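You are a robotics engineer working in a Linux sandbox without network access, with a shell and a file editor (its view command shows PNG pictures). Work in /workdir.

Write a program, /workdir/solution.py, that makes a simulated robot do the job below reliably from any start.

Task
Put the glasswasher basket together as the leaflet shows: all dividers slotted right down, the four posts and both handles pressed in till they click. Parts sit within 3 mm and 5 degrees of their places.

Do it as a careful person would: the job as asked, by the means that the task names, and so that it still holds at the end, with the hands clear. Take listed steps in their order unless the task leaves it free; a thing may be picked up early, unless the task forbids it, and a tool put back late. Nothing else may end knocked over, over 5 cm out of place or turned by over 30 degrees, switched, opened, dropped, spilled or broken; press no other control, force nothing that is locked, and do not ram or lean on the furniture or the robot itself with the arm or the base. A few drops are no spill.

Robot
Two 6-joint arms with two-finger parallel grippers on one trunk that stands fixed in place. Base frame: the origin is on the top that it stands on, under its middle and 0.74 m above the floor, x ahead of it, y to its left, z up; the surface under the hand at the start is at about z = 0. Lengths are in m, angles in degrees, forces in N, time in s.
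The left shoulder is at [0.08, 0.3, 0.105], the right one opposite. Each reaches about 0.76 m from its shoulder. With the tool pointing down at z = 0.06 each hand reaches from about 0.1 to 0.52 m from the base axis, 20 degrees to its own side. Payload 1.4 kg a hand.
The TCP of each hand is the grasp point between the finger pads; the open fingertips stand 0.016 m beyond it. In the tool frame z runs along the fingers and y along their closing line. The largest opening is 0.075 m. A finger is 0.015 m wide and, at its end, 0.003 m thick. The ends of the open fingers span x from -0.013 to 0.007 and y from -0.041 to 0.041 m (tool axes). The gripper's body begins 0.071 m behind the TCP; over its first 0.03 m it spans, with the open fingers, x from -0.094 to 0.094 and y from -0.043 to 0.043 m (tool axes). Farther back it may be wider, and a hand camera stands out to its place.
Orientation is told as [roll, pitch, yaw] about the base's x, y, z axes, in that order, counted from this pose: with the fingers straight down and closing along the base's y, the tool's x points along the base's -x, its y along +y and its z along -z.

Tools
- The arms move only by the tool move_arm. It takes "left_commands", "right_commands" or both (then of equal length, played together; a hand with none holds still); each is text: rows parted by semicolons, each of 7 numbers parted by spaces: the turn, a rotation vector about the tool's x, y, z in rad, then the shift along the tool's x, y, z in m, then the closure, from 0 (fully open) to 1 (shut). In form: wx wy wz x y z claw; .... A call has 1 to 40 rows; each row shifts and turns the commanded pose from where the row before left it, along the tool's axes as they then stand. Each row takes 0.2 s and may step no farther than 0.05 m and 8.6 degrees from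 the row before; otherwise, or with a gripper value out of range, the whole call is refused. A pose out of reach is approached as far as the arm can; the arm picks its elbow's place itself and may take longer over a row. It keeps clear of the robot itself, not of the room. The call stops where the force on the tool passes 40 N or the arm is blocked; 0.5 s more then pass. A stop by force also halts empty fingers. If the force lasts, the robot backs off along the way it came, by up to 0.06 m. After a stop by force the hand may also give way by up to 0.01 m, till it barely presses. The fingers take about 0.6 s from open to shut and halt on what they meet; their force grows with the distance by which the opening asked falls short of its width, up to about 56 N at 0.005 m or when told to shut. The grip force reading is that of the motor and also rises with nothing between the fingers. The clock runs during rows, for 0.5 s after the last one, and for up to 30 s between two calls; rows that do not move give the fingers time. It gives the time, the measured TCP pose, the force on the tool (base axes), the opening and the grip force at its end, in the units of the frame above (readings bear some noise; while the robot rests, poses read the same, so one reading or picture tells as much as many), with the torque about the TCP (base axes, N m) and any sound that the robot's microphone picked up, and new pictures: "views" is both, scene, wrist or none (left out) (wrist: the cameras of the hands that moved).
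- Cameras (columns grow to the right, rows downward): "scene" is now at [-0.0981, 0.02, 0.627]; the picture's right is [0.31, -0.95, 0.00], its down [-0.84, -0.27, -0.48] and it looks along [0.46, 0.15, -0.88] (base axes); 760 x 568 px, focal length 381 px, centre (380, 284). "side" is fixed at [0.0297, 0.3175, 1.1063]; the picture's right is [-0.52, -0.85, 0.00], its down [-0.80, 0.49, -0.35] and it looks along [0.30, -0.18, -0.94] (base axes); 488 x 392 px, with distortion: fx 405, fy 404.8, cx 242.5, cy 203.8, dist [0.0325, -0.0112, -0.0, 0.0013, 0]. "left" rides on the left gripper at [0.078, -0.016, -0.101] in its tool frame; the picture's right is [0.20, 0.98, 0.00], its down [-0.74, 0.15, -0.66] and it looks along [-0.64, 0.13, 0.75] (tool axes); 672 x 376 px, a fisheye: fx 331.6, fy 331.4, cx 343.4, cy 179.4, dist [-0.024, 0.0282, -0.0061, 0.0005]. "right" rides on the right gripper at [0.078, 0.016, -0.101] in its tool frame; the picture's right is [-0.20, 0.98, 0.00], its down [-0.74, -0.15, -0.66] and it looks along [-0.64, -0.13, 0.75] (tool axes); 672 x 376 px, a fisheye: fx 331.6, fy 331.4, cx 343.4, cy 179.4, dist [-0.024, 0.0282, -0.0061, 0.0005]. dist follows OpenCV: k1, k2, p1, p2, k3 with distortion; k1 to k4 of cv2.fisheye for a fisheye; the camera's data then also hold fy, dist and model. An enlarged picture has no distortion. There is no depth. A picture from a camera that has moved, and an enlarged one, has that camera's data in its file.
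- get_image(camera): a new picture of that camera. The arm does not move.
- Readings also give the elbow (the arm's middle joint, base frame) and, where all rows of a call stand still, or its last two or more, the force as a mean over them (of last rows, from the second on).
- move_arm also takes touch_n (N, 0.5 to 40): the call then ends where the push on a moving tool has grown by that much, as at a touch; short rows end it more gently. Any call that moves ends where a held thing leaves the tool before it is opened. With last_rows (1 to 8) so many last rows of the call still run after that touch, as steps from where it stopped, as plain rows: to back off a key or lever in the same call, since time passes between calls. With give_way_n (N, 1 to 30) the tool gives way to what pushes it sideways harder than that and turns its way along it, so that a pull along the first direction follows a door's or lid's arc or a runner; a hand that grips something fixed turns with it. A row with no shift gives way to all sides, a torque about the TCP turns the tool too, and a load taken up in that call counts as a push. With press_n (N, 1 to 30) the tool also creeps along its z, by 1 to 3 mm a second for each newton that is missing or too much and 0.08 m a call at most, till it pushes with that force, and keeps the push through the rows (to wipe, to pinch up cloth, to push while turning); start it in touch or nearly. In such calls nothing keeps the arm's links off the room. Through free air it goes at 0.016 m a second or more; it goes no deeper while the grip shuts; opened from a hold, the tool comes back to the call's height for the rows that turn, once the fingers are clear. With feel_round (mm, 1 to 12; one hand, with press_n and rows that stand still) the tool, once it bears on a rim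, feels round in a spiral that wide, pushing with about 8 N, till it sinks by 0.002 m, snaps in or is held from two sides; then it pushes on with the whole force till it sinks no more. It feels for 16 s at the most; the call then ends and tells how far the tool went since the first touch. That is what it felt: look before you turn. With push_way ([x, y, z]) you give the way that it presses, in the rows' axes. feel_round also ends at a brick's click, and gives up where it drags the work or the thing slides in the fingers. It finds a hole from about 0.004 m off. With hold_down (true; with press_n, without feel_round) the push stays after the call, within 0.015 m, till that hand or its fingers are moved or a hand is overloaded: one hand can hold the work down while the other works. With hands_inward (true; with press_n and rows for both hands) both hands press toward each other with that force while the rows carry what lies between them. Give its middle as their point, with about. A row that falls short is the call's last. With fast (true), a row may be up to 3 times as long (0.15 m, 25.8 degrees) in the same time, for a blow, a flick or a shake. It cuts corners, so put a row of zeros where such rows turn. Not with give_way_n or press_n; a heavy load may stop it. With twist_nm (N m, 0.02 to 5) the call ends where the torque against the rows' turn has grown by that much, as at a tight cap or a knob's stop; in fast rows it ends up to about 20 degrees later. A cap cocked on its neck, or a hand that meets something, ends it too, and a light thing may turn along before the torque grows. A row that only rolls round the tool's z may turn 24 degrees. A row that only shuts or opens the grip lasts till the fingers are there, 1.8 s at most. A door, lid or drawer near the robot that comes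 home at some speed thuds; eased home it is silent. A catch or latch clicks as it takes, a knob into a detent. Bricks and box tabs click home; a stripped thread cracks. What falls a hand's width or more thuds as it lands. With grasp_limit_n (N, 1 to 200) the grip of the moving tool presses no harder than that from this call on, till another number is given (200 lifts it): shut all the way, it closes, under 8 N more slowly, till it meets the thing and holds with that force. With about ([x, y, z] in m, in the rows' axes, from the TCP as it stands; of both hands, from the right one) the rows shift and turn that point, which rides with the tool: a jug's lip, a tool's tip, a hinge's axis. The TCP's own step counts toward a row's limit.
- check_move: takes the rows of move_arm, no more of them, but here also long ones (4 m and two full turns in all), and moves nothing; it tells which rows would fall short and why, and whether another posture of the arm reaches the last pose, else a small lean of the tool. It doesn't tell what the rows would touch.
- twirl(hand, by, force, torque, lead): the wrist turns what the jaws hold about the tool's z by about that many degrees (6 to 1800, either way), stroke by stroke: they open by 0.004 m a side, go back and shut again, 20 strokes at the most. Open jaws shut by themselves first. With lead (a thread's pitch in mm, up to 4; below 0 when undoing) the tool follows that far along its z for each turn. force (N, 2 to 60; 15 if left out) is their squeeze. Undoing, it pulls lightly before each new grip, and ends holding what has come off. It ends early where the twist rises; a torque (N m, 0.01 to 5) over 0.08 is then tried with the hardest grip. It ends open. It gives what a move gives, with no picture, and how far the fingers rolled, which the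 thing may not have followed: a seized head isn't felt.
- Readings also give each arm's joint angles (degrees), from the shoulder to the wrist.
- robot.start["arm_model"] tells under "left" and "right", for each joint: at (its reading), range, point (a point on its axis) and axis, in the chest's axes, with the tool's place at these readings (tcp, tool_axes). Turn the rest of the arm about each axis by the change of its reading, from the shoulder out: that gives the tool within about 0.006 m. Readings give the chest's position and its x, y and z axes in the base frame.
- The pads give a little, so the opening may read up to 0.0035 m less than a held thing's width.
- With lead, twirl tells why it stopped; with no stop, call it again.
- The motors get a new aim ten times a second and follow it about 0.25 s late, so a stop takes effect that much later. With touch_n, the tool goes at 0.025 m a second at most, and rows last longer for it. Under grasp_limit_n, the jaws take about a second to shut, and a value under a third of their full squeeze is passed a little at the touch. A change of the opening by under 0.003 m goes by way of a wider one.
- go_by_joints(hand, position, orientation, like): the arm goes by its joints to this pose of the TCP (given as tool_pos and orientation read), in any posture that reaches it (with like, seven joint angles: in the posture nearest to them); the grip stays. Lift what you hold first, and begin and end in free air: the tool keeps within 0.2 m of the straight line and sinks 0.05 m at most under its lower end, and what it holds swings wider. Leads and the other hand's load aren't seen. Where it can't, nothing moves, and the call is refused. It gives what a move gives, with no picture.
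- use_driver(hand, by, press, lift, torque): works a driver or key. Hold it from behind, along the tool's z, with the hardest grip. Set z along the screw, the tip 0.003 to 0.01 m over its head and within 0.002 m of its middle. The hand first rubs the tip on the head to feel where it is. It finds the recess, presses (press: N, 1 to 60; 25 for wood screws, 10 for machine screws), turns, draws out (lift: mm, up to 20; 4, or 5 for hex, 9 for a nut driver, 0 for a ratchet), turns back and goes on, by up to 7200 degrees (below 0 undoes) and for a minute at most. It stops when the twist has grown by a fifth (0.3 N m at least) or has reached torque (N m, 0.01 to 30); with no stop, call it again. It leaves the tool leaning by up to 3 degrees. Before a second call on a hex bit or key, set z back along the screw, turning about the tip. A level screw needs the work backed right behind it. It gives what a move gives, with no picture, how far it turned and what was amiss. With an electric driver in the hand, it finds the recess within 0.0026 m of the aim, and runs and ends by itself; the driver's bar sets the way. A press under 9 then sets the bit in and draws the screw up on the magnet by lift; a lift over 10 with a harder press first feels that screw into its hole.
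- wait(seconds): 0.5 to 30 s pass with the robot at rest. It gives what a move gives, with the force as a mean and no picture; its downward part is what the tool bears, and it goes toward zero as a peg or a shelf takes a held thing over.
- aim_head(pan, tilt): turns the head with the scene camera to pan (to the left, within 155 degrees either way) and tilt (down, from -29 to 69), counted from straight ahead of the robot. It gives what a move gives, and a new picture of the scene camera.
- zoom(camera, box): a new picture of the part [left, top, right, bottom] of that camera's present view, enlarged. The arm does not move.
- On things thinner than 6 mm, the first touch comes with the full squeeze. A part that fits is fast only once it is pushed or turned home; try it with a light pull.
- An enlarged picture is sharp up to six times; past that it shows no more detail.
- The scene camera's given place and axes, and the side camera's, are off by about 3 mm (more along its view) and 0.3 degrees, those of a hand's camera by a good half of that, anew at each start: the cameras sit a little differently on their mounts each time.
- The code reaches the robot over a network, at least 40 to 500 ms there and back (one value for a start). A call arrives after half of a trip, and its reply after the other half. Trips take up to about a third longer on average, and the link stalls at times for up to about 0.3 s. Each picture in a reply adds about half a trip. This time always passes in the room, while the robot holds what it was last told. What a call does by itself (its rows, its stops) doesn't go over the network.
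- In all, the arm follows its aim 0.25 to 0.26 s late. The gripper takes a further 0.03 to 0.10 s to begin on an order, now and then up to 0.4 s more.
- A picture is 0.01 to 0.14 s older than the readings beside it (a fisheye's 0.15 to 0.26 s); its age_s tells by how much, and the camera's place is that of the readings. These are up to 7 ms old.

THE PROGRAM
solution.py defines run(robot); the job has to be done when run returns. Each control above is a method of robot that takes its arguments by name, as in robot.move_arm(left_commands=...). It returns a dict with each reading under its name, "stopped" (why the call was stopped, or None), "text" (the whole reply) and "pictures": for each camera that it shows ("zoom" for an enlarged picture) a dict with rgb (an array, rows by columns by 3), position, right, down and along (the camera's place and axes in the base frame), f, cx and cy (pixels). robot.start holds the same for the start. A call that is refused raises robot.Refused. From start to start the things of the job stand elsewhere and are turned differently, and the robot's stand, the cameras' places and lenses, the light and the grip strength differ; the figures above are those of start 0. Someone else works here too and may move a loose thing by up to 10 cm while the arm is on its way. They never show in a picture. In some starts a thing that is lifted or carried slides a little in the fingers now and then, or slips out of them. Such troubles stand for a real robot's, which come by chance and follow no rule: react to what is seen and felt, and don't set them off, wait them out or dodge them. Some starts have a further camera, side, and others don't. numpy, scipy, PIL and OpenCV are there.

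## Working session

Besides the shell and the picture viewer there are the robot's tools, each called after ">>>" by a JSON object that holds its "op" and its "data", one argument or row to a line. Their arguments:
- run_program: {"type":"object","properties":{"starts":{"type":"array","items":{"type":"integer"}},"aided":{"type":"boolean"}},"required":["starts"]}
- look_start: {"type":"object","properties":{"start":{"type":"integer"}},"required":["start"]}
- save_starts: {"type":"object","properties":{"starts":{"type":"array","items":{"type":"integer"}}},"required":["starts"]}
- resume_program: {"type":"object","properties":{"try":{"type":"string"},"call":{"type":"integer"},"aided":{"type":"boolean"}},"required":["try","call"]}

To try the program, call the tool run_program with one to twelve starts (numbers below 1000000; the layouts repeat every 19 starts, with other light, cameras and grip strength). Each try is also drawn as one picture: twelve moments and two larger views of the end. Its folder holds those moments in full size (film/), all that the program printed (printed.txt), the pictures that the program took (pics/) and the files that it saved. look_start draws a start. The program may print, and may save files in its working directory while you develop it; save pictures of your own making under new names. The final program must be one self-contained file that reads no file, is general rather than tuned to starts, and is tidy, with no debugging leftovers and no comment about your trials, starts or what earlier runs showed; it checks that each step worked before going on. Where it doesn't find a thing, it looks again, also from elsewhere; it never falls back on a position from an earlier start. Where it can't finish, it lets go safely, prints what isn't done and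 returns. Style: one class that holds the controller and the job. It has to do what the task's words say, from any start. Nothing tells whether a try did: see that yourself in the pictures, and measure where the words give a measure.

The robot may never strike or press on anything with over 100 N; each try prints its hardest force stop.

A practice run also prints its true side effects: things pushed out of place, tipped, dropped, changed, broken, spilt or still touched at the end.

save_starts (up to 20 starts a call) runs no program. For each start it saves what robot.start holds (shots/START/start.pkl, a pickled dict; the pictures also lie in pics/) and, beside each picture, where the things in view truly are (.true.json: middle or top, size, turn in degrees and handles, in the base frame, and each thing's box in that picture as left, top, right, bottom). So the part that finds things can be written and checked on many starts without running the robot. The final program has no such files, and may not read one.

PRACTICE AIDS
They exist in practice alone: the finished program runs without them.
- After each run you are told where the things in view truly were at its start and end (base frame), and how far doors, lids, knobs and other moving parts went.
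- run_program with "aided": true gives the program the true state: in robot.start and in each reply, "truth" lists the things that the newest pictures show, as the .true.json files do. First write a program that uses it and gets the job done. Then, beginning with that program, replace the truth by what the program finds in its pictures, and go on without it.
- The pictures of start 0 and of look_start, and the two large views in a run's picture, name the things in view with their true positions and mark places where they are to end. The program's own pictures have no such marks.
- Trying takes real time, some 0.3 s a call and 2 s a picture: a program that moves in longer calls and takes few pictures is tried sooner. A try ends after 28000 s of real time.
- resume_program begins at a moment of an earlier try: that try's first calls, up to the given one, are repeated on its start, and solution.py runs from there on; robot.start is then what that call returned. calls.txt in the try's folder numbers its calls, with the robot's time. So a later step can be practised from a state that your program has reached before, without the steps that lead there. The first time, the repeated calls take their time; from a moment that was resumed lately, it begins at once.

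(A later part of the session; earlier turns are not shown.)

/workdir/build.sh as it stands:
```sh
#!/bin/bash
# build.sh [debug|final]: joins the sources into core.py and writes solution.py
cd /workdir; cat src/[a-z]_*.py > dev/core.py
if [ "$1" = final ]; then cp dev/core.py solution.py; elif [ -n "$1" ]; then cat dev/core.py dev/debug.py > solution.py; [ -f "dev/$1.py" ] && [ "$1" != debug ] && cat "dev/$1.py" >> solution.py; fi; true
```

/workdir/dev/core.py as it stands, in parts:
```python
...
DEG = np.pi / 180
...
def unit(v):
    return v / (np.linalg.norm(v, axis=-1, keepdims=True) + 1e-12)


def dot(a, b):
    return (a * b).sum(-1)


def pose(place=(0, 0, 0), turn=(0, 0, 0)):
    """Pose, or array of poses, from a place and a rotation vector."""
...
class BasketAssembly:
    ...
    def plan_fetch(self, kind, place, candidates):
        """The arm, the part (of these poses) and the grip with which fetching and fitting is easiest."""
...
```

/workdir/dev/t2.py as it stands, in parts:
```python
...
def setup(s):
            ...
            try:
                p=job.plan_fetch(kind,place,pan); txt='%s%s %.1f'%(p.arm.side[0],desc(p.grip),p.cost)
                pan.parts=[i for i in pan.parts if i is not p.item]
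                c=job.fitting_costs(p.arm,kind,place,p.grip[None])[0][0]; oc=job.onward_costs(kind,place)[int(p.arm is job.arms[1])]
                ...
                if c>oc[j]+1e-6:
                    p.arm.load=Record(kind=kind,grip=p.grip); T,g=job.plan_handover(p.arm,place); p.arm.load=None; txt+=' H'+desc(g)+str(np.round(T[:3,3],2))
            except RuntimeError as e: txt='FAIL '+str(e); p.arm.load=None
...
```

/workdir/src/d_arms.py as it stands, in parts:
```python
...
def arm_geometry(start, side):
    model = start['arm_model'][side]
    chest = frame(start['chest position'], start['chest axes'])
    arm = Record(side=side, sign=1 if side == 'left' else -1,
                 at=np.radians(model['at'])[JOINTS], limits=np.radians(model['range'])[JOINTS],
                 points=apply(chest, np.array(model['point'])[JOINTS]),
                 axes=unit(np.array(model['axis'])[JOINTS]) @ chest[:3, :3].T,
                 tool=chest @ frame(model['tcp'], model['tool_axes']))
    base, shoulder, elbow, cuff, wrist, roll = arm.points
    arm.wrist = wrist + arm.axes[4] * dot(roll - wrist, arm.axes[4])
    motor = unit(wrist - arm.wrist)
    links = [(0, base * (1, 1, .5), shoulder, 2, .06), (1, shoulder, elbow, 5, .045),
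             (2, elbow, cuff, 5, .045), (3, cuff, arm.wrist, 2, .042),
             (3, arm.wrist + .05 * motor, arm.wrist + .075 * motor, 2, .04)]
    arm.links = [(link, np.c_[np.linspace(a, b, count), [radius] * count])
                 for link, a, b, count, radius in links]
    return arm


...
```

```bash
cd /workdir && python3 - <<'E'
s=open('src/d_arms.py').read()
s=s.replace('''    motor = unit(wrist - arm.wrist)
''','''    straight = arm.at[2] - np.arccos(dot(unit(elbow - shoulder), unit(cuff - elbow)))
    arm.limits[2, 0] = max(arm.limits[2, 0], straight + 10 * DEG)
    motor = unit(wrist - arm.wrist)
''')
open('src/d_arms.py','w').write(s)
s=open('dev/t2.py').read()
s=s.replace("p=job.plan_fetch(kind,place,pan);","p=job.plan_fetch(kind,place,[(i,pan.pose@T) for i,(k,T) in enumerate(pan.parts) if k is kind]);").replace("pan.parts=[i for i in pan.parts if i is not p.item]","del pan.parts[p.index]").replace("+str(np.round(T[:3,3],2))","")
open('dev/t2.py','w').write(s)
E
./build.sh debug; cd dev; export OMP_NUM_THREADS=1; python3 -c "
from t2 import *
j=setup(3); print(j.arms[0].limits/DEG)"; (python3 t2.py 0 1 2 3 4 5 6 7 8 9 > /tmp/A.txt & python3 t2.py 10 11 12 13 14 15 16 17 18 > /tmp/B.txt; wait); cat /tmp/A.txt /tmp/B.txt | grep -v divider | cut -c1-170;  cat /tmp/A.txt /tmp/B.txt | grep divider | grep -E 'H|FAIL' | cut -c1-170
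```

```text
[[-148.     173.   ]
 [ -88.     118.   ]
 [  23.764  175.   ]
 [ -88.      88.   ]
 [   2.     178.   ]
 [-118.     118.   ]]
layout 0
   handle l(24,62,20) 3.2 | l(0,62,30) 2.9
   post l(0,76,40) 10.7 | l(0,76,50) 7.3 | r(0,76,20) 5.0 | r(0,46,30) 3.6
  time 5.0
layout 1
   handle l(8,62,57) 7.0 | l(16,62,10) 3.8
   post r(0,76,30) 5.8 | r(0,76,50) 7.3 | r(0,61,20) 5.1 | r(0,61,20) 2.1
  time 4.9
layout 2
   handle l(0,62,57) 7.0 | l(-8,62,20) 4.1
   post r(0,76,30) 6.3 | r(0,76,50) 8.2 | r(0,76,20) 5.3 | r(0,76,40) 4.3
  time 4.7
layout 3
   handle l(8,62,30) 4.3 | l(0,62,50) 4.2
   post r(0,76,20) 7.6 | r(0,76,50) 6.1 | r(0,76,50) 7.4 | r(0,46,20) 3.4
  time 4.8
layout 4
   handle l(24,62,40) 4.7 | l(0,62,30) 3.6
   post r(0,76,40) 6.3 | r(0,76,60) 8.6 | r(0,76,20) 4.5 | r(0,76,30) 2.2
  time 4.7
layout 5
   handle l(-16,62,50) 6.4 | l(16,62,10) 3.8
   post r(0,61,30) 5.9 | r(0,76,60) 8.2 | r(0,61,20) 3.9 | r(0,76,30) 2.2
  time 4.4
layout 6
   handle l(-56,62,63) 13.2 H(32,62,30) | l(16,62,20) 4.3
   post r(0,76,30) 6.2 | r(0,76,50) 8.4 | r(0,76,20) 5.5 | r(0,46,20) 2.1
  time 4.7
layout 7
   handle l(-48,62,50) 12.7 H(40,62,40) | l(32,62,20) 4.8
   post r(0,76,40) 6.3 | r(0,76,50) 6.1 | r(0,76,30) 5.3 | r(0,76,30) 2.2
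  time 4.5
layout 8
   handle l(24,62,40) 4.7 | l(0,62,30) 3.6
   post r(0,76,40) 6.3 | r(0,61,60) 8.6 | r(0,76,20) 5.0 | r(0,76,30) 2.2
  time 4.5
layout 9
   handle l(8,62,20) 3.5 | l(-8,62,20) 2.8
   post l(0,76,40) 6.0 | l(0,76,50) 7.3 | r(0,76,30) 4.6 | r(0,76,40) 4.0
  time 4.2
layout 10
   handle l(0,62,40) 4.7 | l(16,62,20) 3.6
   post r(0,76,40) 6.3 | r(0,76,60) 10.5 | r(0,76,20) 4.9 | r(0,46,20) 3.4
  time 5.1
layout 11
   handle l(8,62,40) 4.1 | l(0,62,30) 2.9
   post r(0,76,30) 8.3 | r(0,76,50) 8.3 | r(0,76,50) 7.3 | r(0,76,30) 2.2
  time 4.9
layout 12
   handle l(-16,62,50) 6.6 | l(16,62,10) 3.8
   post r(0,76,30) 6.0 | r(0,76,50) 7.3 | r(0,76,30) 6.6 | r(0,76,30) 3.2
  time 4.9
layout 13
   handle l(16,62,50) 6.1 | l(16,62,10) 3.8
   post r(0,76,30) 5.8 | r(0,61,60) 7.5 | r(0,61,20) 5.1 | r(0,61,20) 2.1
  time 5.0
layout 14
   handle l(8,62,57) 7.0 | l(16,62,10) 3.8
   post r(0,76,30) 6.2 | r(0,76,50) 7.3 | r(0,76,20) 6.3 | r(0,61,20) 2.1
  time 4.8
layout 15
   handle l(16,62,63) 10.4 | l(0,62,30) 4.2
   post r(0,76,30) 6.6 | r(0,76,50) 7.3 | r(0,76,30) 7.1 | r(0,46,20) 2.1
  time 4.4
layout 16
   handle l(0,62,50) 4.9 | FAIL no way to bring a handle to its place
   post l(0,76,50) 6.0 | l(0,76,50) 7.3 | r(0,76,20) 3.6 | r(0,76,10) 2.7
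  time 4.4
layout 17
   handle l(0,62,40) 4.7 | l(-8,62,20) 3.5
   post r(0,76,40) 6.4 | r(0,61,60) 9.1 | r(0,76,20) 3.8 | r(0,76,50) 7.0
  time 4.6
layout 18
   handle l(24,62,40) 4.5 | l(-16,62,20) 3.6
   post r(0,76,50) 7.4 | FAIL no way to bring a post to its place | r(0,76,20) 4.0 | r(0,76,40) 5.0
  time 4.2
   cross divider r(-85,53,50) 14.0 H(18,53,30) | r(0,53,30) 4.5 | r(0,53,20) 3.7 | r(0,53,30) 5.0
```

```bash
cd /workdir && wc -l src/*.py dev/*.py && ls runs
```

```text
    70 src/a_geometry.py
   185 src/b_shapes.py
   248 src/c_vision.py
   139 src/d_arms.py
   430 src/e_job.py
   251 src/f_steps.py
    63 dev/ba.py
    90 dev/base.py
  1323 dev/core.py
    83 dev/debug.py
    19 dev/exp1.py
    15 dev/lay.py
    16 dev/m1.py
    21 dev/m2.py
    25 dev/m3.py
    25 dev/m4.py
    28 dev/m5.py
    25 dev/m6.py
    24 dev/m7.py
    14 dev/m8.py
    22 dev/m9.py
    33 dev/refit.py
     9 dev/t1.py
    31 dev/t2.py
    11 dev/t3.py
    13 dev/t4.py
   107 dev/v2.py
    79 dev/vis.py
  3399 total
002_start16
004_start17
005_start17
006_start17
007_start17
008_start1
008_start12
008_start4
009_start17
010_start1
010_start17
010_start3
011_start3
012_start3
```

```bash
cd /workdir && cat src/a_geometry.py src/b_shapes.py
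```

```text
"""Puts the glasswasher basket together: long dividers, cross dividers, handles, posts.

Things are found by their colour and measured by fitting the edges of their known shapes to
pictures.  The same fits tell where each hand truly is, which its readings do not.  A part
that no single arm can both fetch and fit is passed from hand to hand.  Poses are 4 x 4
matrices in metres; the drawings of the shapes are in millimetres.
"""
from functools import reduce
from itertools import product
from types import SimpleNamespace as Record

import cv2
import numpy as np
from scipy.spatial.distance import cdist
from scipy.spatial.transform import Rotation

MM = 1e-3
DEG = np.pi / 180
X, Y, Z = np.eye(3)
SIGNS = (-1, 1)


# ---------------------------------------------------------------- poses

def unit(v):
    return v / (np.linalg.norm(v, axis=-1, keepdims=True) + 1e-12)


def dot(a, b):
    return (a * b).sum(-1)


def pose(place=(0, 0, 0), turn=(0, 0, 0)):
    """Pose, or array of poses, from a place and a rotation vector."""
    place, turn = np.broadcast_arrays(np.array(place, float), np.array(turn, float))
    T = np.zeros(place.shape[:-1] + (4, 4))
    rotations = Rotation.from_rotvec(turn.reshape(-1, 3).copy()).as_matrix()
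    T[..., :3, :3] = rotations.reshape(place.shape + (3,))
    T[..., :3, 3] = place
    T[..., 3, 3] = 1
    return T


def turn_of(T):
    return Rotation.from_matrix(T[..., :3, :3]).as_rotvec()


def frame(place, axes):
    return pose(place, Rotation.from_matrix(np.transpose(axes)).as_rotvec())


def apply(T, points):
    return np.asarray(points) @ np.swapaxes(T[..., :3, :3], -1, -2) + (
        T[:3, 3] if T.ndim == 2 else T[..., None, :3, 3])


def flat(x, y, z=0, yaw=0):
    return pose(np.multiply((x, y, z), MM), yaw * DEG * Z)


def between(A, B, step, angle=6 * DEG):
    """Poses on the straight way from A to B, without A."""
    shift, turn = (inv(A) @ B)[:3, 3], turn_of(inv(A) @ B)
    count = int(max(np.linalg.norm(shift) / step, np.linalg.norm(turn) / angle)) + 1
    share = np.arange(1, count + 1)[:, None] / count
    return list(A @ pose(share * shift, share * turn))


inv = np.linalg.inv
HAND_DOWN = pose(turn=np.pi * Y)


# ---------------------------------------------------------------- shapes
# An edge sample holds its place, its direction, the normals of the two faces that meet in it
# and the radius by which it is rounded.  A box holds its middle and its half sizes.

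def along(corners, step):
    """Places and directions along an anticlockwise outline."""
    corners = np.array(corners, float)
    samples = []
    for a, b in zip(corners, np.roll(corners, -1, 0)):
        count = round(np.linalg.norm(b - a) / step)
        samples += [np.r_[a + (b - a) * (i + .5) / count, unit(b - a)] for i in range(count)]
    return np.array(samples)


def round_hole(x, y, radius, count):
    angle = (np.arange(count) + .5) * 2 * np.pi / count
    cos, sin = np.cos(angle), np.sin(angle)
    return np.c_[x + radius * cos, y + radius * sin, sin, -cos]


def rectangle(x, y, half_x, half_y):
    return [(x + a * half_x, y + b * half_y) for a, b in ((-1, -1), (1, -1), (1, 1), (-1, 1))]


def mirrored(half):
    return half + [(-x, z) for x, z in half[::-1]]


def plate(outline, holes, half, rounding=0):
    """Edges and inside test of an upright plate."""
    def lifted(flat_vectors):
        return flat_vectors[:, :1] * X + flat_vectors[:, 1:2] * Z

    samples = np.vstack([along(outline, 4)] + [round_hole(*hole, 8) for hole in holes])
    places, ways = lifted(samples), lifted(samples[:, 2:])
    edges = [np.r_[place + side * (half - rounding) * Y - rounding * out, way, out, side * Y, rounding]
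             for place, way, out in zip(places, ways, np.cross(Y, ways)) for side in SIGNS]
    corners = lifted(np.array(outline))
    normals = np.cross(Y, unit(np.roll(corners, -1, 0) - corners))
    edges += [np.r_[corner + y * Y - rounding * (a + b), Y, a, b, rounding]
              for corner, a, b in zip(corners, np.roll(normals, 1, 0), normals) if np.cross(b, a)[1] > 0
              for y in np.linspace(-half, half, int(half / 2) + 4)[1:-1]]
    mask = np.zeros((400, 1600), np.uint8)
    cv2.fillPoly(mask, [np.int32(np.array(outline) * 4 + (800, 40))], 1)
    for x, z, radius in holes:
        cv2.circle(mask, (int(x * 4 + 800), int(z * 4 + 40)), int(radius * 4), 0, -1)

    def inside(p):
        column = np.clip(p[..., 0] * 4 + 800.5, 0, 1599).astype(int)
        row = np.clip(p[..., 2] * 4 + 40.5, 0, 399).astype(int)
        return (mask[row, column] > 0) & (np.abs(p[..., 1]) < half)
    return np.array(edges), inside


def turned(profile, x=0):
    """Edges and inside test of an upright round thing; the profile lists (radius, height)."""
    profile = np.array(profile, float)
    steps = np.diff(profile, axis=0)
    normals = unit(steps[:, ::-1] * (1, -1))
    edges = []
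    for cos, sin, *_ in round_hole(0, 0, 1, 24):
        plane = np.array([(cos, sin, 0), Z])
        edges += [np.r_[x * X + corner @ plane, -sin, cos, 0, a @ plane, b @ plane, 0]
                  for corner, a, b in zip(profile[1:], normals, normals[1:])
                  if a[0] * b[1] > a[1] * b[0]]
    for (radius, low), (flare, height) in zip(profile, steps):
        if flare == 0:
            edges += [np.r_[x, 0, z, Z, a, np.cross(Z, a), radius]
                      for z in np.arange(low + 1, low + height, 2) for a in (X, Y, -X, -Y)]

    def inside(p):
        heights = profile[:, 1] + 1e-6 * np.arange(len(profile))
        return np.hypot(p[..., 0] - x, p[..., 1]) < np.interp(p[..., 2], heights, profile[:, 0])
    return np.array(edges), inside


def shape(name, colour, bodies, boxes, spots, **more):
    """Spots are places on the thing that show its colour."""
    edges = np.vstack([edges for edges, _ in bodies])
    edges[:, [0, 1, 2, 12]] *= MM
    return Record(name=name, colour=colour, edges=edges, boxes=np.array(boxes) * MM,
                  inside=[inside for _, inside in bodies if inside],
                  spots=np.array(spots) * MM, **more)


def part(name, colour, bodies, boxes, spots, thickness, holds, tilts, turns, **more):
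    """A part with its grips (poses of the hand on it), its symmetries and balls that fill it."""
    grips = [flat(x, 0, z) @ pose(turn=-tilt * DEG * Y) @ HAND_DOWN
             for (x, z), tilt in product(holds, tilts)]
    balls = []
    for x, _, z, half_x, half_y, half_z in boxes:
        spread = [np.linspace(-1, 1, int(half / 12) + 2) * max(half - half_y, 0)
                  for half in (half_x, half_z)]
        balls += [(x + a, 0, z + b, half_y) for a, b in product(*spread)]
    return shape(name, colour, bodies, boxes, spots, thickness=thickness * MM,
                 grips=np.array(grips), balls=np.unique(balls, axis=0) * MM,
                 turns=np.array([flat(0, 0, 0, 360 * i / turns) for i in range(turns)]), **more)


def divider(name, colour, half, slots, slots_up, cells, holds):
    notch = [(-5.5, 0), (-2.4, 7), (-2.4, 30), (2.4, 30), (2.4, 7), (5.5, 0)]
    cuts = [(slot + x, z) for slot in slots for x, z in notch]
    end = [(half - 2.7, 0), (half, 57), (half - 3, 60)]
    outline = end + [(x, 60 - z) for x, z in cuts[::-1]] if slots_up else cuts + end
    holes = [(cell + x, z, 5.5) for cell in cells for x in (-13, 13) for z in (22, 38)]
    spots = [(x, 0, z) for x in np.linspace(6 - half, half - 6, 5) for z in (12, 55)]
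    return part(name, colour, [plate(mirrored(outline), holes, 2)], [(0, 0, 30, half, 2, 30)],
                spots, 4, [(x, 53) for x in holds], range(0, 51, 10), 2,
                pins=False, ends=np.outer(SIGNS, half * MM * X), entry=66 * MM)


def handle():
    outline = mirrored([(47.1, 52), (47.1, 16), (62.7, 16), (62.7, 66)])
    pin = [(0, 0), (3.2, 0), (4.3, 2), (4.3, 16), (0, 16)]
    bodies = [plate(outline, [], 6.8, 2.4)] + [turned(pin, side * 55) for side in SIGNS]
    boxes = [(0, 0, 59, 63, 7, 7)] + [(side * 55, 0, 33, 8, 7, 33) for side in SIGNS]
    spots = [(x, 0, z) for x in (-57, 57) for z in (35, 61)] + [(x, 0, 61) for x in (-20, 20)]
    return part('handle', 'red', bodies, boxes, spots, 14,
                [(x, 62) for x in range(-56, 57, 8)], (0, 10, 20, 30, 40, 50, 57, 63), 2,
                pins=True, ends=np.outer(SIGNS, 55 * MM * X), entry=16 * MM)


def post():
    profile = [(0, 0), (4, 0), (5.2, 2), (5.2, 16), (9.4, 16), (10, 16.6),
               (10, 84.5), (5, 85), (4, 92), (0, 92)]
    return part('post', 'green', [turned(profile)], [(0, 0, 46, 10, 10, 46)],
                [(0, 0, z) for z in (30, 55, 80)], 20,
                [(0, z) for z in (46, 61, 76)], range(10, 61, 10), 24,
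                pins=True, ends=np.zeros((1, 3)), entry=16 * MM)


def rack(half_length, half_width, top, slots=()):
    """A dark bar in a pan, with slots or holes for the parts."""
    ends = [-half_length, *(slot + side * 2.6 for slot in slots for side in SIGNS), half_length]
    boxes = [((a + b) / 2, 0, top / 2 + 2, (b - a) / 2, half_width, top / 2 - 2)
             for a, b in zip(ends[::2], ends[1::2])]
    bodies = [plate(rectangle(x, z, half_x, half_z), [], half_y) for x, _, z, half_x, half_y, half_z in boxes]
    return shape('rack', 'dark', bodies, boxes, [(x, 0, top) for x in np.linspace(-.9, .9, 4) * half_length])


def basket():
    """The edges of the basket are those of the faces that look up."""
    outer, inner = along(rectangle(0, 0, 185.2, 142.5), 6), along(rectangle(0, 0, 169.1, 126.6), 6)
    rim = np.vstack([outer, inner * (1, 1, -1, -1)])
    rim = rim[(np.abs(rim[:, 0]) < 158) | (np.abs(rim[:, 1]) < 116)]
    sockets = np.vstack([round_hole(a * x, b * y, radius, 16) for a, b in product(SIGNS, SIGNS)
                         for x, y, radius in ((174, 131.5, 5.5), (177, 55, 4.6))])
    floor = np.vstack([along(rectangle((i - 7) * 22.53, (j - 5.5) * 21.08, 7.87, 7.37), 15)
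                       for i, j in product(range(15), range(12))]) * (1, 1, -1, -1)
    edges = [(x, y, z, dx, dy, 0, dy, -dx, 0, 0, 0, 1, 0)
             for samples, z in ((rim, 71.7), (sockets, 72), (floor, 6)) for x, y, dx, dy in samples]
    boxes = []
    for side in SIGNS:
        boxes += [(0, side * 134.5, 36, 184.5, 7.5, 35), (side * 177, 0, 36, 7.5, 142, 35)]
        boxes += [(x, side * 122, 38, 7, 5, 32) for x in CROSS_LINES]
        boxes += [(side * 164, y, 38, 5, 7, 32) for y in LONG_LINES]
    spots = [(x, y, z) for x, y, *_ in along(rectangle(0, 0, 178, 136), 45) for z in (10, 72)]
    return shape('basket', 'beige', [(np.array(edges), None)], boxes, spots)


LONG_LINES, CROSS_LINES = (-42.2, 42.2), (-101.4, -33.8, 33.8, 101.4)
BASKET, HANDLE, POST = basket(), handle(), post()
LONG = divider('long divider', 'white', 167, CROSS_LINES[2:], True, (-134.2, -67.6, 0, 67.6, 134.2),
               (-125, -80, -55, -15, 0, 15, 55, 80, 125))
CROSS = divider('cross divider', 'blue', 123, LONG_LINES[1:], False, (-83.5, 0, 83.5),
                (-85, -65, -18, 0, 18, 65, 85))

# The leaflet's steps, each with the places of its parts in the basket.
STEPS = [(LONG, [flat(0, y, 6) for y in LONG_LINES]),
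         (CROSS, [flat(x, 0, 6, 90) for x in CROSS_LINES]),
         (HANDLE, [flat(x, 0, 56, 90) for x in (-177, 177)]),
         (POST, [flat(a * 174, b * 131.5, 56) for a, b in product(SIGNS, SIGNS)])]

# The racks of the two pans, and how they hold the parts.
ROW = (-67.5, -22.5, 22.5, 67.5)
RACKS = [[(rack(160, 12, 22), flat(0, 55))]
         + [(rack(40.5, 7.8, 24, (-25, 25)), flat(x, -40, 0, 90)) for x in (-70, 70)],
         [(rack(85, 13.7, 22), flat(140, 0, 0, 90))]
         + [(rack(83.3, 8, 23.5, ROW), flat(x, 0, 0, 90)) for x in (-125, 40)]]
STOCKS = [[(LONG, flat(0, y, 4)) for y in (-65, -15)] + [(HANDLE, flat(x, 55, 6)) for x in (-85, 85)],
          [(CROSS, flat(-43, y, 4)) for y in ROW] + [(POST, flat(140, y, 6)) for y in ROW]]
PAN = Record(boxes=np.array([(0, 0, 2, 185, 100, 2)] + [(0, side * 96, 12, 185, 4, 12) for side in SIGNS]
                            + [(side * 181, 0, 12, 4, 100, 12) for side in SIGNS]) * MM)
```

```bash
cd /workdir && cat src/c_vision.py src/d_arms.py
```

```text
# ---------------------------------------------------------------- pictures
# A group is a list of (shape, pose) that move as one.  A view is an undistorted picture with
# its camera, and with the things (a group) and balls that may hide something in it.

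def camera_pose(picture):
    return frame(picture['position'], [picture['right'], picture['down'], picture['along']])


def white_balance(rgb):
    """Channel gains that make the commonest near-grey tone grey."""
    pixels = rgb[::4, ::4].reshape(-1, 3).astype(float)
    pixels = pixels[(pixels.min(1) > 50) & (pixels.max(1) < 245)]
    tones = pixels / pixels.mean(1, keepdims=True)
    grey = np.ones(3)
    for share in (60, 40, 30):
        off = np.linalg.norm(tones - grey, axis=1)
        grey = np.median(tones[off <= np.percentile(off, share)], axis=0)
    return np.float32(1 / grey)


def tint(rgb, colour):
    """How well pixels show a colour; from about 1 up they do."""
    r, g, b = np.moveaxis(rgb, -1, 0)
    light = (r + g + b) / 3 + 12
    if colour == 'beige':
        redness = (r - g) / light
        return np.minimum(((r + g) / 2 - b) / light / .12,
                          np.minimum(redness / .06 + 1.6, (.36 - redness) / .1))
    if colour == 'white':
        return np.minimum(2 - np.ptp(rgb, axis=-1) / light / .14, light / 100)
    if colour == 'dark':
        return np.minimum(2 - light / 130, 2 - np.ptp(rgb, axis=-1) / light / .3)
    if colour == 'red':
        return (r - np.maximum(g, b)) / light / .5
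    if colour == 'green':
        return (g - np.maximum(r, b)) / light / .18
    return (b - np.maximum(r, g)) / light / .3


def project(view, points):
    local = apply(inv(view.pose), points)
    return local[..., :2] / np.maximum(local[..., 2:], MM) * view.focal + view.centre, local


def placed(T, group):
    return [(thing, T @ local) for thing, local in group]


def corners_of(group):
    signs = np.array(list(product(SIGNS, repeat=3)))
    return np.vstack([apply(T, box[:3] + signs * box[3:]) for thing, T in group for box in thing.boxes])


def hidden(points, eye, things=(), balls=()):
    """Which points have a thing or a ball between them and the eye."""
    result = np.zeros(len(points), bool)
    for thing, T in things:
        start = apply(inv(T), points)
        ray = (apply(inv(T), eye) - start + 1e-12)[:, None]
        low, high = ((thing.boxes[:, :3] + side * thing.boxes[:, 3:] - start[:, None]) / ray
                     for side in SIGNS)
        enter, leave = np.minimum(low, high).max(2), np.maximum(low, high).min(2)
        result |= (np.maximum(enter, 0) < np.minimum(leave, 1)).any(1)
    if len(balls):
        middles, reach = balls[:, :3] - eye, np.linalg.norm(points - eye, axis=1)
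        depth = unit(points - eye) @ middles.T
        near = dot(middles, middles) - depth ** 2 < balls[:, 3] ** 2
        result |= (near & (depth > .04) & (depth < reach[:, None])).any(1)
    return result


def outline(thing, eye):
    """Place, direction and outward side of the edges that bound a thing as seen from the eye."""
    edges = thing.edges
    sight = unit(eye - edges[:, :3])
    a, b = dot(sight, edges[:, 6:9]), dot(sight, edges[:, 9:12])
    if thing is BASKET:
        edges = edges[(b > .15) & ~hidden(edges[:, :3], eye, [(thing, pose())])]
        return edges[:, :3], edges[:, 3:6], edges[:, 6:9]
    edges, sight, a, b = (values[a * b < 0] for values in (edges, sight, a, b))
    out = unit(np.abs(b)[:, None] * edges[:, 6:9] + np.abs(a)[:, None] * edges[:, 9:12])
    points = edges[:, :3] + edges[:, 12:] * out
    steps = np.outer(SIGNS, np.geomspace(.8, 130, 26)).reshape(-1, 1)
    rays = (points / MM + (.6 + .45 * edges[:, 12:] / MM) * out)[:, None] + steps * sight[:, None]
    free = ~np.any([inside(rays).any(1) for inside in thing.inside], axis=0)
    return points[free], edges[free, 3:6], out[free]


def visible_edges(group, T, view):
    """The outlines that a view shows of a group at T, in the group's own frame."""
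    eye, rows = view.pose[:3, 3], []
    for index, (thing, local) in enumerate(group):
        points, direction, out = outline(thing, apply(inv(T @ local), eye))
        others = view.things + placed(T, group[:index] + group[index + 1:])
        free = ~hidden(apply(T @ local, points), eye, others, view.balls)
        telling = (points[:, 2] > .05) | (thing is not BASKET)
        rows.append(np.c_[apply(local, points), direction @ local[:3, :3].T, out @ local[:3, :3].T,
                          np.full(len(points), index), telling][free])
    return np.vstack(rows)


def match_edges(group, edges, T, view, width):
    """Looks across each edge, up to width away, for the border of its thing's colour."""
    pixels, local = project(view, apply(T, edges[:, :3]))
    tangent, outward = (project(view, apply(T, edges[:, :3] + 1e-4 * edges[:, i:i + 3]))[0] - pixels
                        for i in (3, 6))
    tangent = unit(tangent)
    normal = tangent[:, ::-1] * (-1, 1)
    spread = dot(outward, normal)
    limit = np.array(view.image.shape[1::-1]) - 4
    seen = (local[:, 2] > .02) & ((pixels > 3) & (pixels < limit)).all(1) & (np.abs(spread) > .04)
    normal = (normal * np.sign(spread)[:, None])[seen]
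    edges, pixels, tangent = edges[seen], pixels[seen], tangent[seen]
    reach = np.clip(width * view.focal / local[seen, 2], 2, 24)
    match = Record(points=edges[:, :3], normal=normal, pixels=pixels, reach=reach,
                   owner=edges[:, 9].astype(int), telling=edges[:, 10] > 0, found=reach < 0)
    if not len(edges):
        return match
    offsets = np.arange(-2 * int(reach.max()) - 5, 2 * int(reach.max()) + 6) / 2
    across = pixels[:, None] + offsets[:, None] * normal[:, None]
    profile = sum(cv2.remap(view.image, np.float32(across + step * tangent[:, None]), None,
                            cv2.INTER_CUBIC, borderMode=cv2.BORDER_REPLICATE) for step in (-.7, .7)) / 2
    change = profile[:, 4:-2] - profile[:, 2:-4]
    slope = np.sqrt(np.einsum('ijk,ijk->ij', change, change))
    offsets = offsets[3:-3]
    peak = (slope > np.roll(slope, 1, 1)) & (slope >= np.roll(slope, -1, 1)) & (slope > 4)
    peak &= np.abs(offsets) <= reach[:, None]
    peak[:, [0, -1]] = False
    row, column = np.nonzero(peak)
    inside, outside = profile[row, column], profile[row, column + 6]
    merit = np.sqrt(np.minimum(slope[row, column], 40)) * np.exp(-(offsets[column] / reach[row]) ** 2)
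    for index, (thing, _) in enumerate(group):
        own = match.owner[row] == index
        within = tint(inside[own], thing.colour)
        if thing is BASKET:
            merit[own] *= (within > .7) & ((inside[own] - outside[own]) @ (.5, .5, -1) > 0)
        else:
            merit[own] *= (within > .8) * np.where(tint(outside[own], thing.colour) < .8 * within, 1, .25)
    score = np.zeros_like(slope)
    score[row, column] = merit
    best = np.maximum(score.argmax(1), 1)
    a, b, c = (slope[np.arange(len(best)), best + i] for i in (-1, 0, 1))
    offset = offsets[best] + np.clip((a - c) / np.minimum(a - 2 * b + c, -1e-6), -1, 1) / 4
    match.pixels, match.found = pixels + offset[:, None] * normal, score.max(1) > 0
    return match


def doubt(axes, turn, shift):
    """How far something may be turned (degrees) and shifted (mm) in the frame axes."""
    return Record(axes=axes, sigma=np.r_[np.ones(3) * turn * DEG, np.ones(3) * shift * MM])


def refine(sightings, doubts, state):
    """Finds the moves, one for each doubt, that lay the edges of the sightings on those seen.

    A sighting is a group, its guessed pose, a view, and for each doubt whether it moves the
    group (1), the camera (-1) or neither against the other (0).
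    """
    def poses():
        moves = [d.axes @ pose(s[3:], s[:3]) @ inv(d.axes) for d, s in zip(doubts, state)]
        return moves, [reduce(np.matmul, [*map(np.linalg.matrix_power, moves, senses), guess])
                       for _, guess, _, senses in sightings]

    weight = np.diag(np.hstack([d.sigma for d in doubts]) ** -2.)
    moves, places = poses()
    for width in (8, 5, 3, 1.5, 1):
        if width in (8, 1.5):
            edges = [visible_edges(group, T, view) for (group, _, view, _), T in zip(sightings, places)]
        matches = [match_edges(group, e, T, view, width * MM)
                   for (group, _, view, _), e, T in zip(sightings, edges, places)]
        for _ in range(3):
            matrix, vector = weight.copy(), weight @ state.ravel()
            for (_, _, view, senses), m, T in zip(sightings, matches, places):
                points = apply(T, m.points)
                pixels, local = project(view, points)
                depth = np.maximum(local[:, 2:], MM)
                m.error = dot(pixels - m.pixels, m.normal)
                pull = np.c_[m.normal, -dot(m.normal, local[:, :2] / depth)] * view.focal / depth
                pull = pull @ view.pose[:3, :3].T
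                slopes = np.hstack([sense * values @ d.axes[:3, :3] for sense, d in zip(senses, doubts)
                                    for values in (np.cross(points - d.axes[:3, 3], pull), pull)])
                trust = m.found / (1 + (4 * m.error / m.reach) ** 2) / np.maximum(1, m.reach / 3) ** 2
                matrix += slopes.T @ (slopes * trust[:, None])
                vector += slopes.T @ (trust * m.error)
            state = state - np.linalg.solve(matrix, vector).reshape(-1, 6)
            moves, places = poses()
    for m in matches:
        m.hit = m.found & (np.abs(m.error) < .4 * m.reach + .2)
    hits, seen = np.array([((m.hit & m.telling).sum(), m.telling.sum()) for m in matches]).T
    shares = hits / np.maximum(seen, 20)
    return Record(moves=moves, pose=places[0], places=places, state=state, matches=matches, shares=shares,
                  quality=np.average(shares, weights=np.minimum(seen, 50) + 1))


def solve(sightings, doubts, enough=.7, tries=8):
    """The best of several refinements from scattered beginnings."""
    random = np.random.default_rng(0)
    best = refine(sightings, doubts, np.zeros((len(doubts), 6)))
    for attempt in range(tries):
        if best.quality >= enough:
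            break
        state, index = best.state.copy(), attempt // 2 % len(doubts)
        state[index] = random.normal(size=6) * doubts[index].sigma * .8 + state[index] * (attempt % 2)
        best = max(best, refine(sightings, doubts, state), key=lambda result: result.quality)
    return best


def fit(group, view, guess, turn, shift, **options):
    """The pose of a group near a guess."""
    return solve([(group, guess, view, [1])], [doubt(guess, turn, shift)], **options)


def search(group, view, count=4):
    """The likeliest poses on the table for a group, judged by where its colours show."""
    cell, border = .005, 45
    xs, ys = np.arange(-.3, 1.15, cell), np.arange(-1, 1.1, cell)
    ground = np.stack(np.meshgrid(xs, ys, [0], indexing='ij'), -1)[:, :, 0]
    covered = np.ones(view.image.shape[:2], np.float32)
    if view.things:
        hull = cv2.convexHull(np.int32(project(view, corners_of(view.things))[0]))
        cv2.fillConvexPoly(covered, hull, 0)
    light = view.image.mean(2) + 12
    darker = np.minimum(4 - 4 * light / cv2.blur(light, (25, 25)), tint(view.image, 'dark')) / 2
    layers, spots = {}, []
    for thing, local in group:
        for x, y, z in apply(local, thing.spots):
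            key = thing.colour, round(z, 3)
            if key not in layers:
                mask = darker if thing.colour == 'dark' else 2 * tint(view.image, thing.colour) - 1
                mask = np.clip(mask, 0, 1) * covered
                layer = cv2.remap(mask, np.float32(project(view, ground + z * Z)[0]), None, cv2.INTER_LINEAR)
                layers[key] = cv2.GaussianBlur(layer, (0, 0), .7) * (.1 if thing.colour == 'white' else 1)
            spots.append((layers[key], complex(x, y) / cell))
    peaks = []
    for yaw in np.arange(0, 360, 3) * DEG:
        score = np.zeros((len(xs) - 2 * border, len(ys) - 2 * border), np.float32)
        for layer, spot in spots:
            spot = spot * np.exp(1j * yaw) + border * (1 + 1j)
            score += layer[round(spot.real):, round(spot.imag):][:score.shape[0], :score.shape[1]]
        i, j = np.unravel_index(score.argmax(), score.shape)
        peaks.append((score[i, j], pose(ground[i + border, j + border], yaw * Z)))
    chosen = []
    for _, T in sorted(peaks, key=lambda peak: -peak[0]):
        if len(chosen) < count and all(np.abs(T - other).max() > .08 for other in chosen):
            chosen.append(T)
    return chosen


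# ---------------------------------------------------------------- arms

JOINTS = [0, 1, 3, 4, 5, 6]


def arm_geometry(start, side):
    model = start['arm_model'][side]
    chest = frame(start['chest position'], start['chest axes'])
    arm = Record(side=side, sign=1 if side == 'left' else -1,
                 at=np.radians(model['at'])[JOINTS], limits=np.radians(model['range'])[JOINTS],
                 points=apply(chest, np.array(model['point'])[JOINTS]),
                 axes=unit(np.array(model['axis'])[JOINTS]) @ chest[:3, :3].T,
                 tool=chest @ frame(model['tcp'], model['tool_axes']))
    base, shoulder, elbow, cuff, wrist, roll = arm.points
    arm.wrist = wrist + arm.axes[4] * dot(roll - wrist, arm.axes[4])
    straight = arm.at[2] - np.arccos(dot(unit(elbow - shoulder), unit(cuff - elbow)))
    arm.limits[2, 0] = max(arm.limits[2, 0], straight + 10 * DEG)
    motor = unit(wrist - arm.wrist)
    links = [(0, base * (1, 1, .5), shoulder, 2, .06), (1, shoulder, elbow, 5, .045),
             (2, elbow, cuff, 5, .045), (3, cuff, arm.wrist, 2, .042),
             (3, arm.wrist + .05 * motor, arm.wrist + .075 * motor, 2, .04)]
    arm.links = [(link, np.c_[np.linspace(a, b, count), [radius] * count])
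                 for link, a, b, count, radius in links]
    return arm


def link_poses(arm, q):
    T = pose(turn=(q - arm.at)[..., None] * arm.axes)
    T[..., :3, 3] = arm.points - (T[..., :3, :3] @ arm.points[..., None])[..., 0]
    for i in range(1, 6):
        T[..., i, :, :] = T[..., i - 1, :, :] @ T[..., i, :, :]
    return T


def tool_at(arm, q):
    return link_poses(arm, q)[..., 5, :, :] @ arm.tool


def jacobian(arm, q):
    """Shift and turn of the tool for a turn of each joint."""
    links = link_poses(arm, q)
    axes = (links[:, :3, :3] @ arm.axes[..., None])[..., 0]
    points = apply(links, arm.points[:, None])[:, 0]
    return np.c_[np.cross(axes, (links[5] @ arm.tool)[:3, 3] - points), axes].T


def joints_for(arm, tools):
    """Joint angles, with the elbow up, for tool poses; nan where they are too far away."""
    def in_plane(vector, normal):
        return dot(vector, np.cross(normal, Z)) - 1j * vector[..., 2]

    motion = tools @ inv(arm.tool)
    rotation = motion[..., :3, :3]
    base, shoulder, elbow, cuff = arm.points[:4]
    pitch_axis, swing_axis, roll_axis = arm.axes[3:]
    wrist = rotation @ arm.wrist + motion[..., :3, 3] - base
    normal = unit(np.cross(Z, wrist))
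    roll = rotation @ roll_axis
    swing = unit(np.cross(normal, roll))
    root, upper, fore, neck, ahead = in_plane(np.array(
        [shoulder - base, elbow - shoulder, cuff - elbow, arm.wrist - cuff, swing_axis]), pitch_axis)
    pitch = in_plane(swing, normal) / ahead
    span = in_plane(wrist, normal) - root - neck * pitch
    bend = (np.abs(span) ** 2 - abs(upper) ** 2 - abs(fore) ** 2) / (2 * abs(upper * fore))
    bend = np.arccos(np.where(np.abs(bend) < .999, bend, np.nan)) - np.angle(fore / upper)
    lean = np.angle(span) - np.angle(upper + fore * np.exp(1j * bend))
    own = (swing[..., None, :] @ rotation)[..., 0, :]
    q = arm.at + np.stack([
        np.arctan2(np.cross(pitch_axis, normal) @ arm.axes[0], normal @ pitch_axis),
        lean, bend, np.angle(pitch) - lean - bend,
        np.arccos(np.clip(dot(normal, roll), -1, 1)) - np.arccos(dot(pitch_axis, roll_axis)),
        np.arctan2(np.cross(own, swing_axis) @ roll_axis, own @ swing_axis)], -1)
    return (q + np.pi) % (2 * np.pi) - np.pi


def slack(arm, q):
    """Degrees left to the nearest joint limit, or to having the wrist over the base."""
    room = np.minimum(q - arm.limits[:, 0], arm.limits[:, 1] - q) / DEG
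    room[..., 4] -= 12
    links = link_poses(arm, np.nan_to_num(q))
    wrist = apply(links[..., 3, :, :], [arm.wrist])[..., 0, :] - arm.points[0]
    ahead = dot(wrist, links[..., 0, :3, :3] @ np.cross(arm.axes[1], Z))
    return np.nan_to_num(np.minimum(room.min(-1), (ahead - .05) * 300), nan=-99)


def hand_balls(sign, opening):
    """Balls (place, radius) that fill a gripper and its camera, in the tool's frame."""
    balls = []
    for z, far, count in ((14, -5, 4), (9, -12, 4), (3, -19, 4), (-6, -29, 5),
                          (-17, -43, 5), (-31, -64, 5), (-46, -90, 6)):
        radius = 1.5 + .18 * (16 - z)
        balls += [(x, side * (opening / MM / 2 + radius), z, radius) for side in SIGNS
                  for x in np.linspace(8 - radius, far + radius, count)]
    balls += [(x, y, -71, 15) for x in (-79, -55, -30, -6) for y in (-29, 0, 29)]
    balls += [(-44, 0, z, 31) for z in (-105, -135)] + [(-78, 0, -96, 19)]
    balls += [(x, -sign * 12, -115, 9) for x in (0, 20, 40, 60)] + [(86, -sign * 16, -111, 18)]
    return np.array(balls) * MM


def carried(T, balls):
    places = apply(T, balls[:, :3])
    return np.concatenate([places, np.broadcast_to(balls[:, 3:], places.shape[:-1] + (1,))], -1)


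def link_balls(arm, q):
    links = link_poses(arm, q)
    return np.concatenate([carried(links[..., i, :, :], balls) for i, balls in arm.links], -2)


def gap(balls, others):
    """Least distance from each set of balls to one other set."""
    every = balls.reshape(-1, 4)
    apart = (cdist(every[:, :3], others[:, :3]) - others[:, 3]).min(1) - every[:, 3]
    return apart.reshape(balls.shape[:-1]).min(-1)


def clearance(balls, things):
    """Least distance from each set of balls to the table and the things, up to 5 cm."""
    every = np.float32(balls.reshape(-1, 4))
    room = np.minimum(every[:, 2] - every[:, 3], .05)
    for thing, T in things:
        local = apply(np.float32(inv(T)), every[:, :3])
        low = (thing.boxes[:, :3] - thing.boxes[:, 3:]).min(0) - .05
        high = (thing.boxes[:, :3] + thing.boxes[:, 3:]).max(0) + .05
        near = np.flatnonzero(np.maximum(low - local, local - high).max(1) < every[:, 3])
        beyond = np.abs(local[near, None] - thing.boxes[:, :3]) - thing.boxes[:, 3:]
        apart = np.linalg.norm(np.maximum(beyond, 0), axis=2) + np.minimum(beyond.max(2), 0)
        room[near] = np.minimum(room[near], apart.min(1) - every[near, 3])
    return room.reshape(balls.shape[:-1]).min(-1)


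def corrected(arm, tools, sense=1):
    """True poses of the hand for poses as read (sense 1), or the other way round (sense -1)."""
    wrist = link_poses(arm, np.nan_to_num(joints_for(arm, tools)))[..., 4, :3, :3]
    result = pose(turn=sense * wrist @ arm.twist) @ tools
    result[..., :3, 3] = tools[..., :3, 3] + sense * arm.offset
    return result
```

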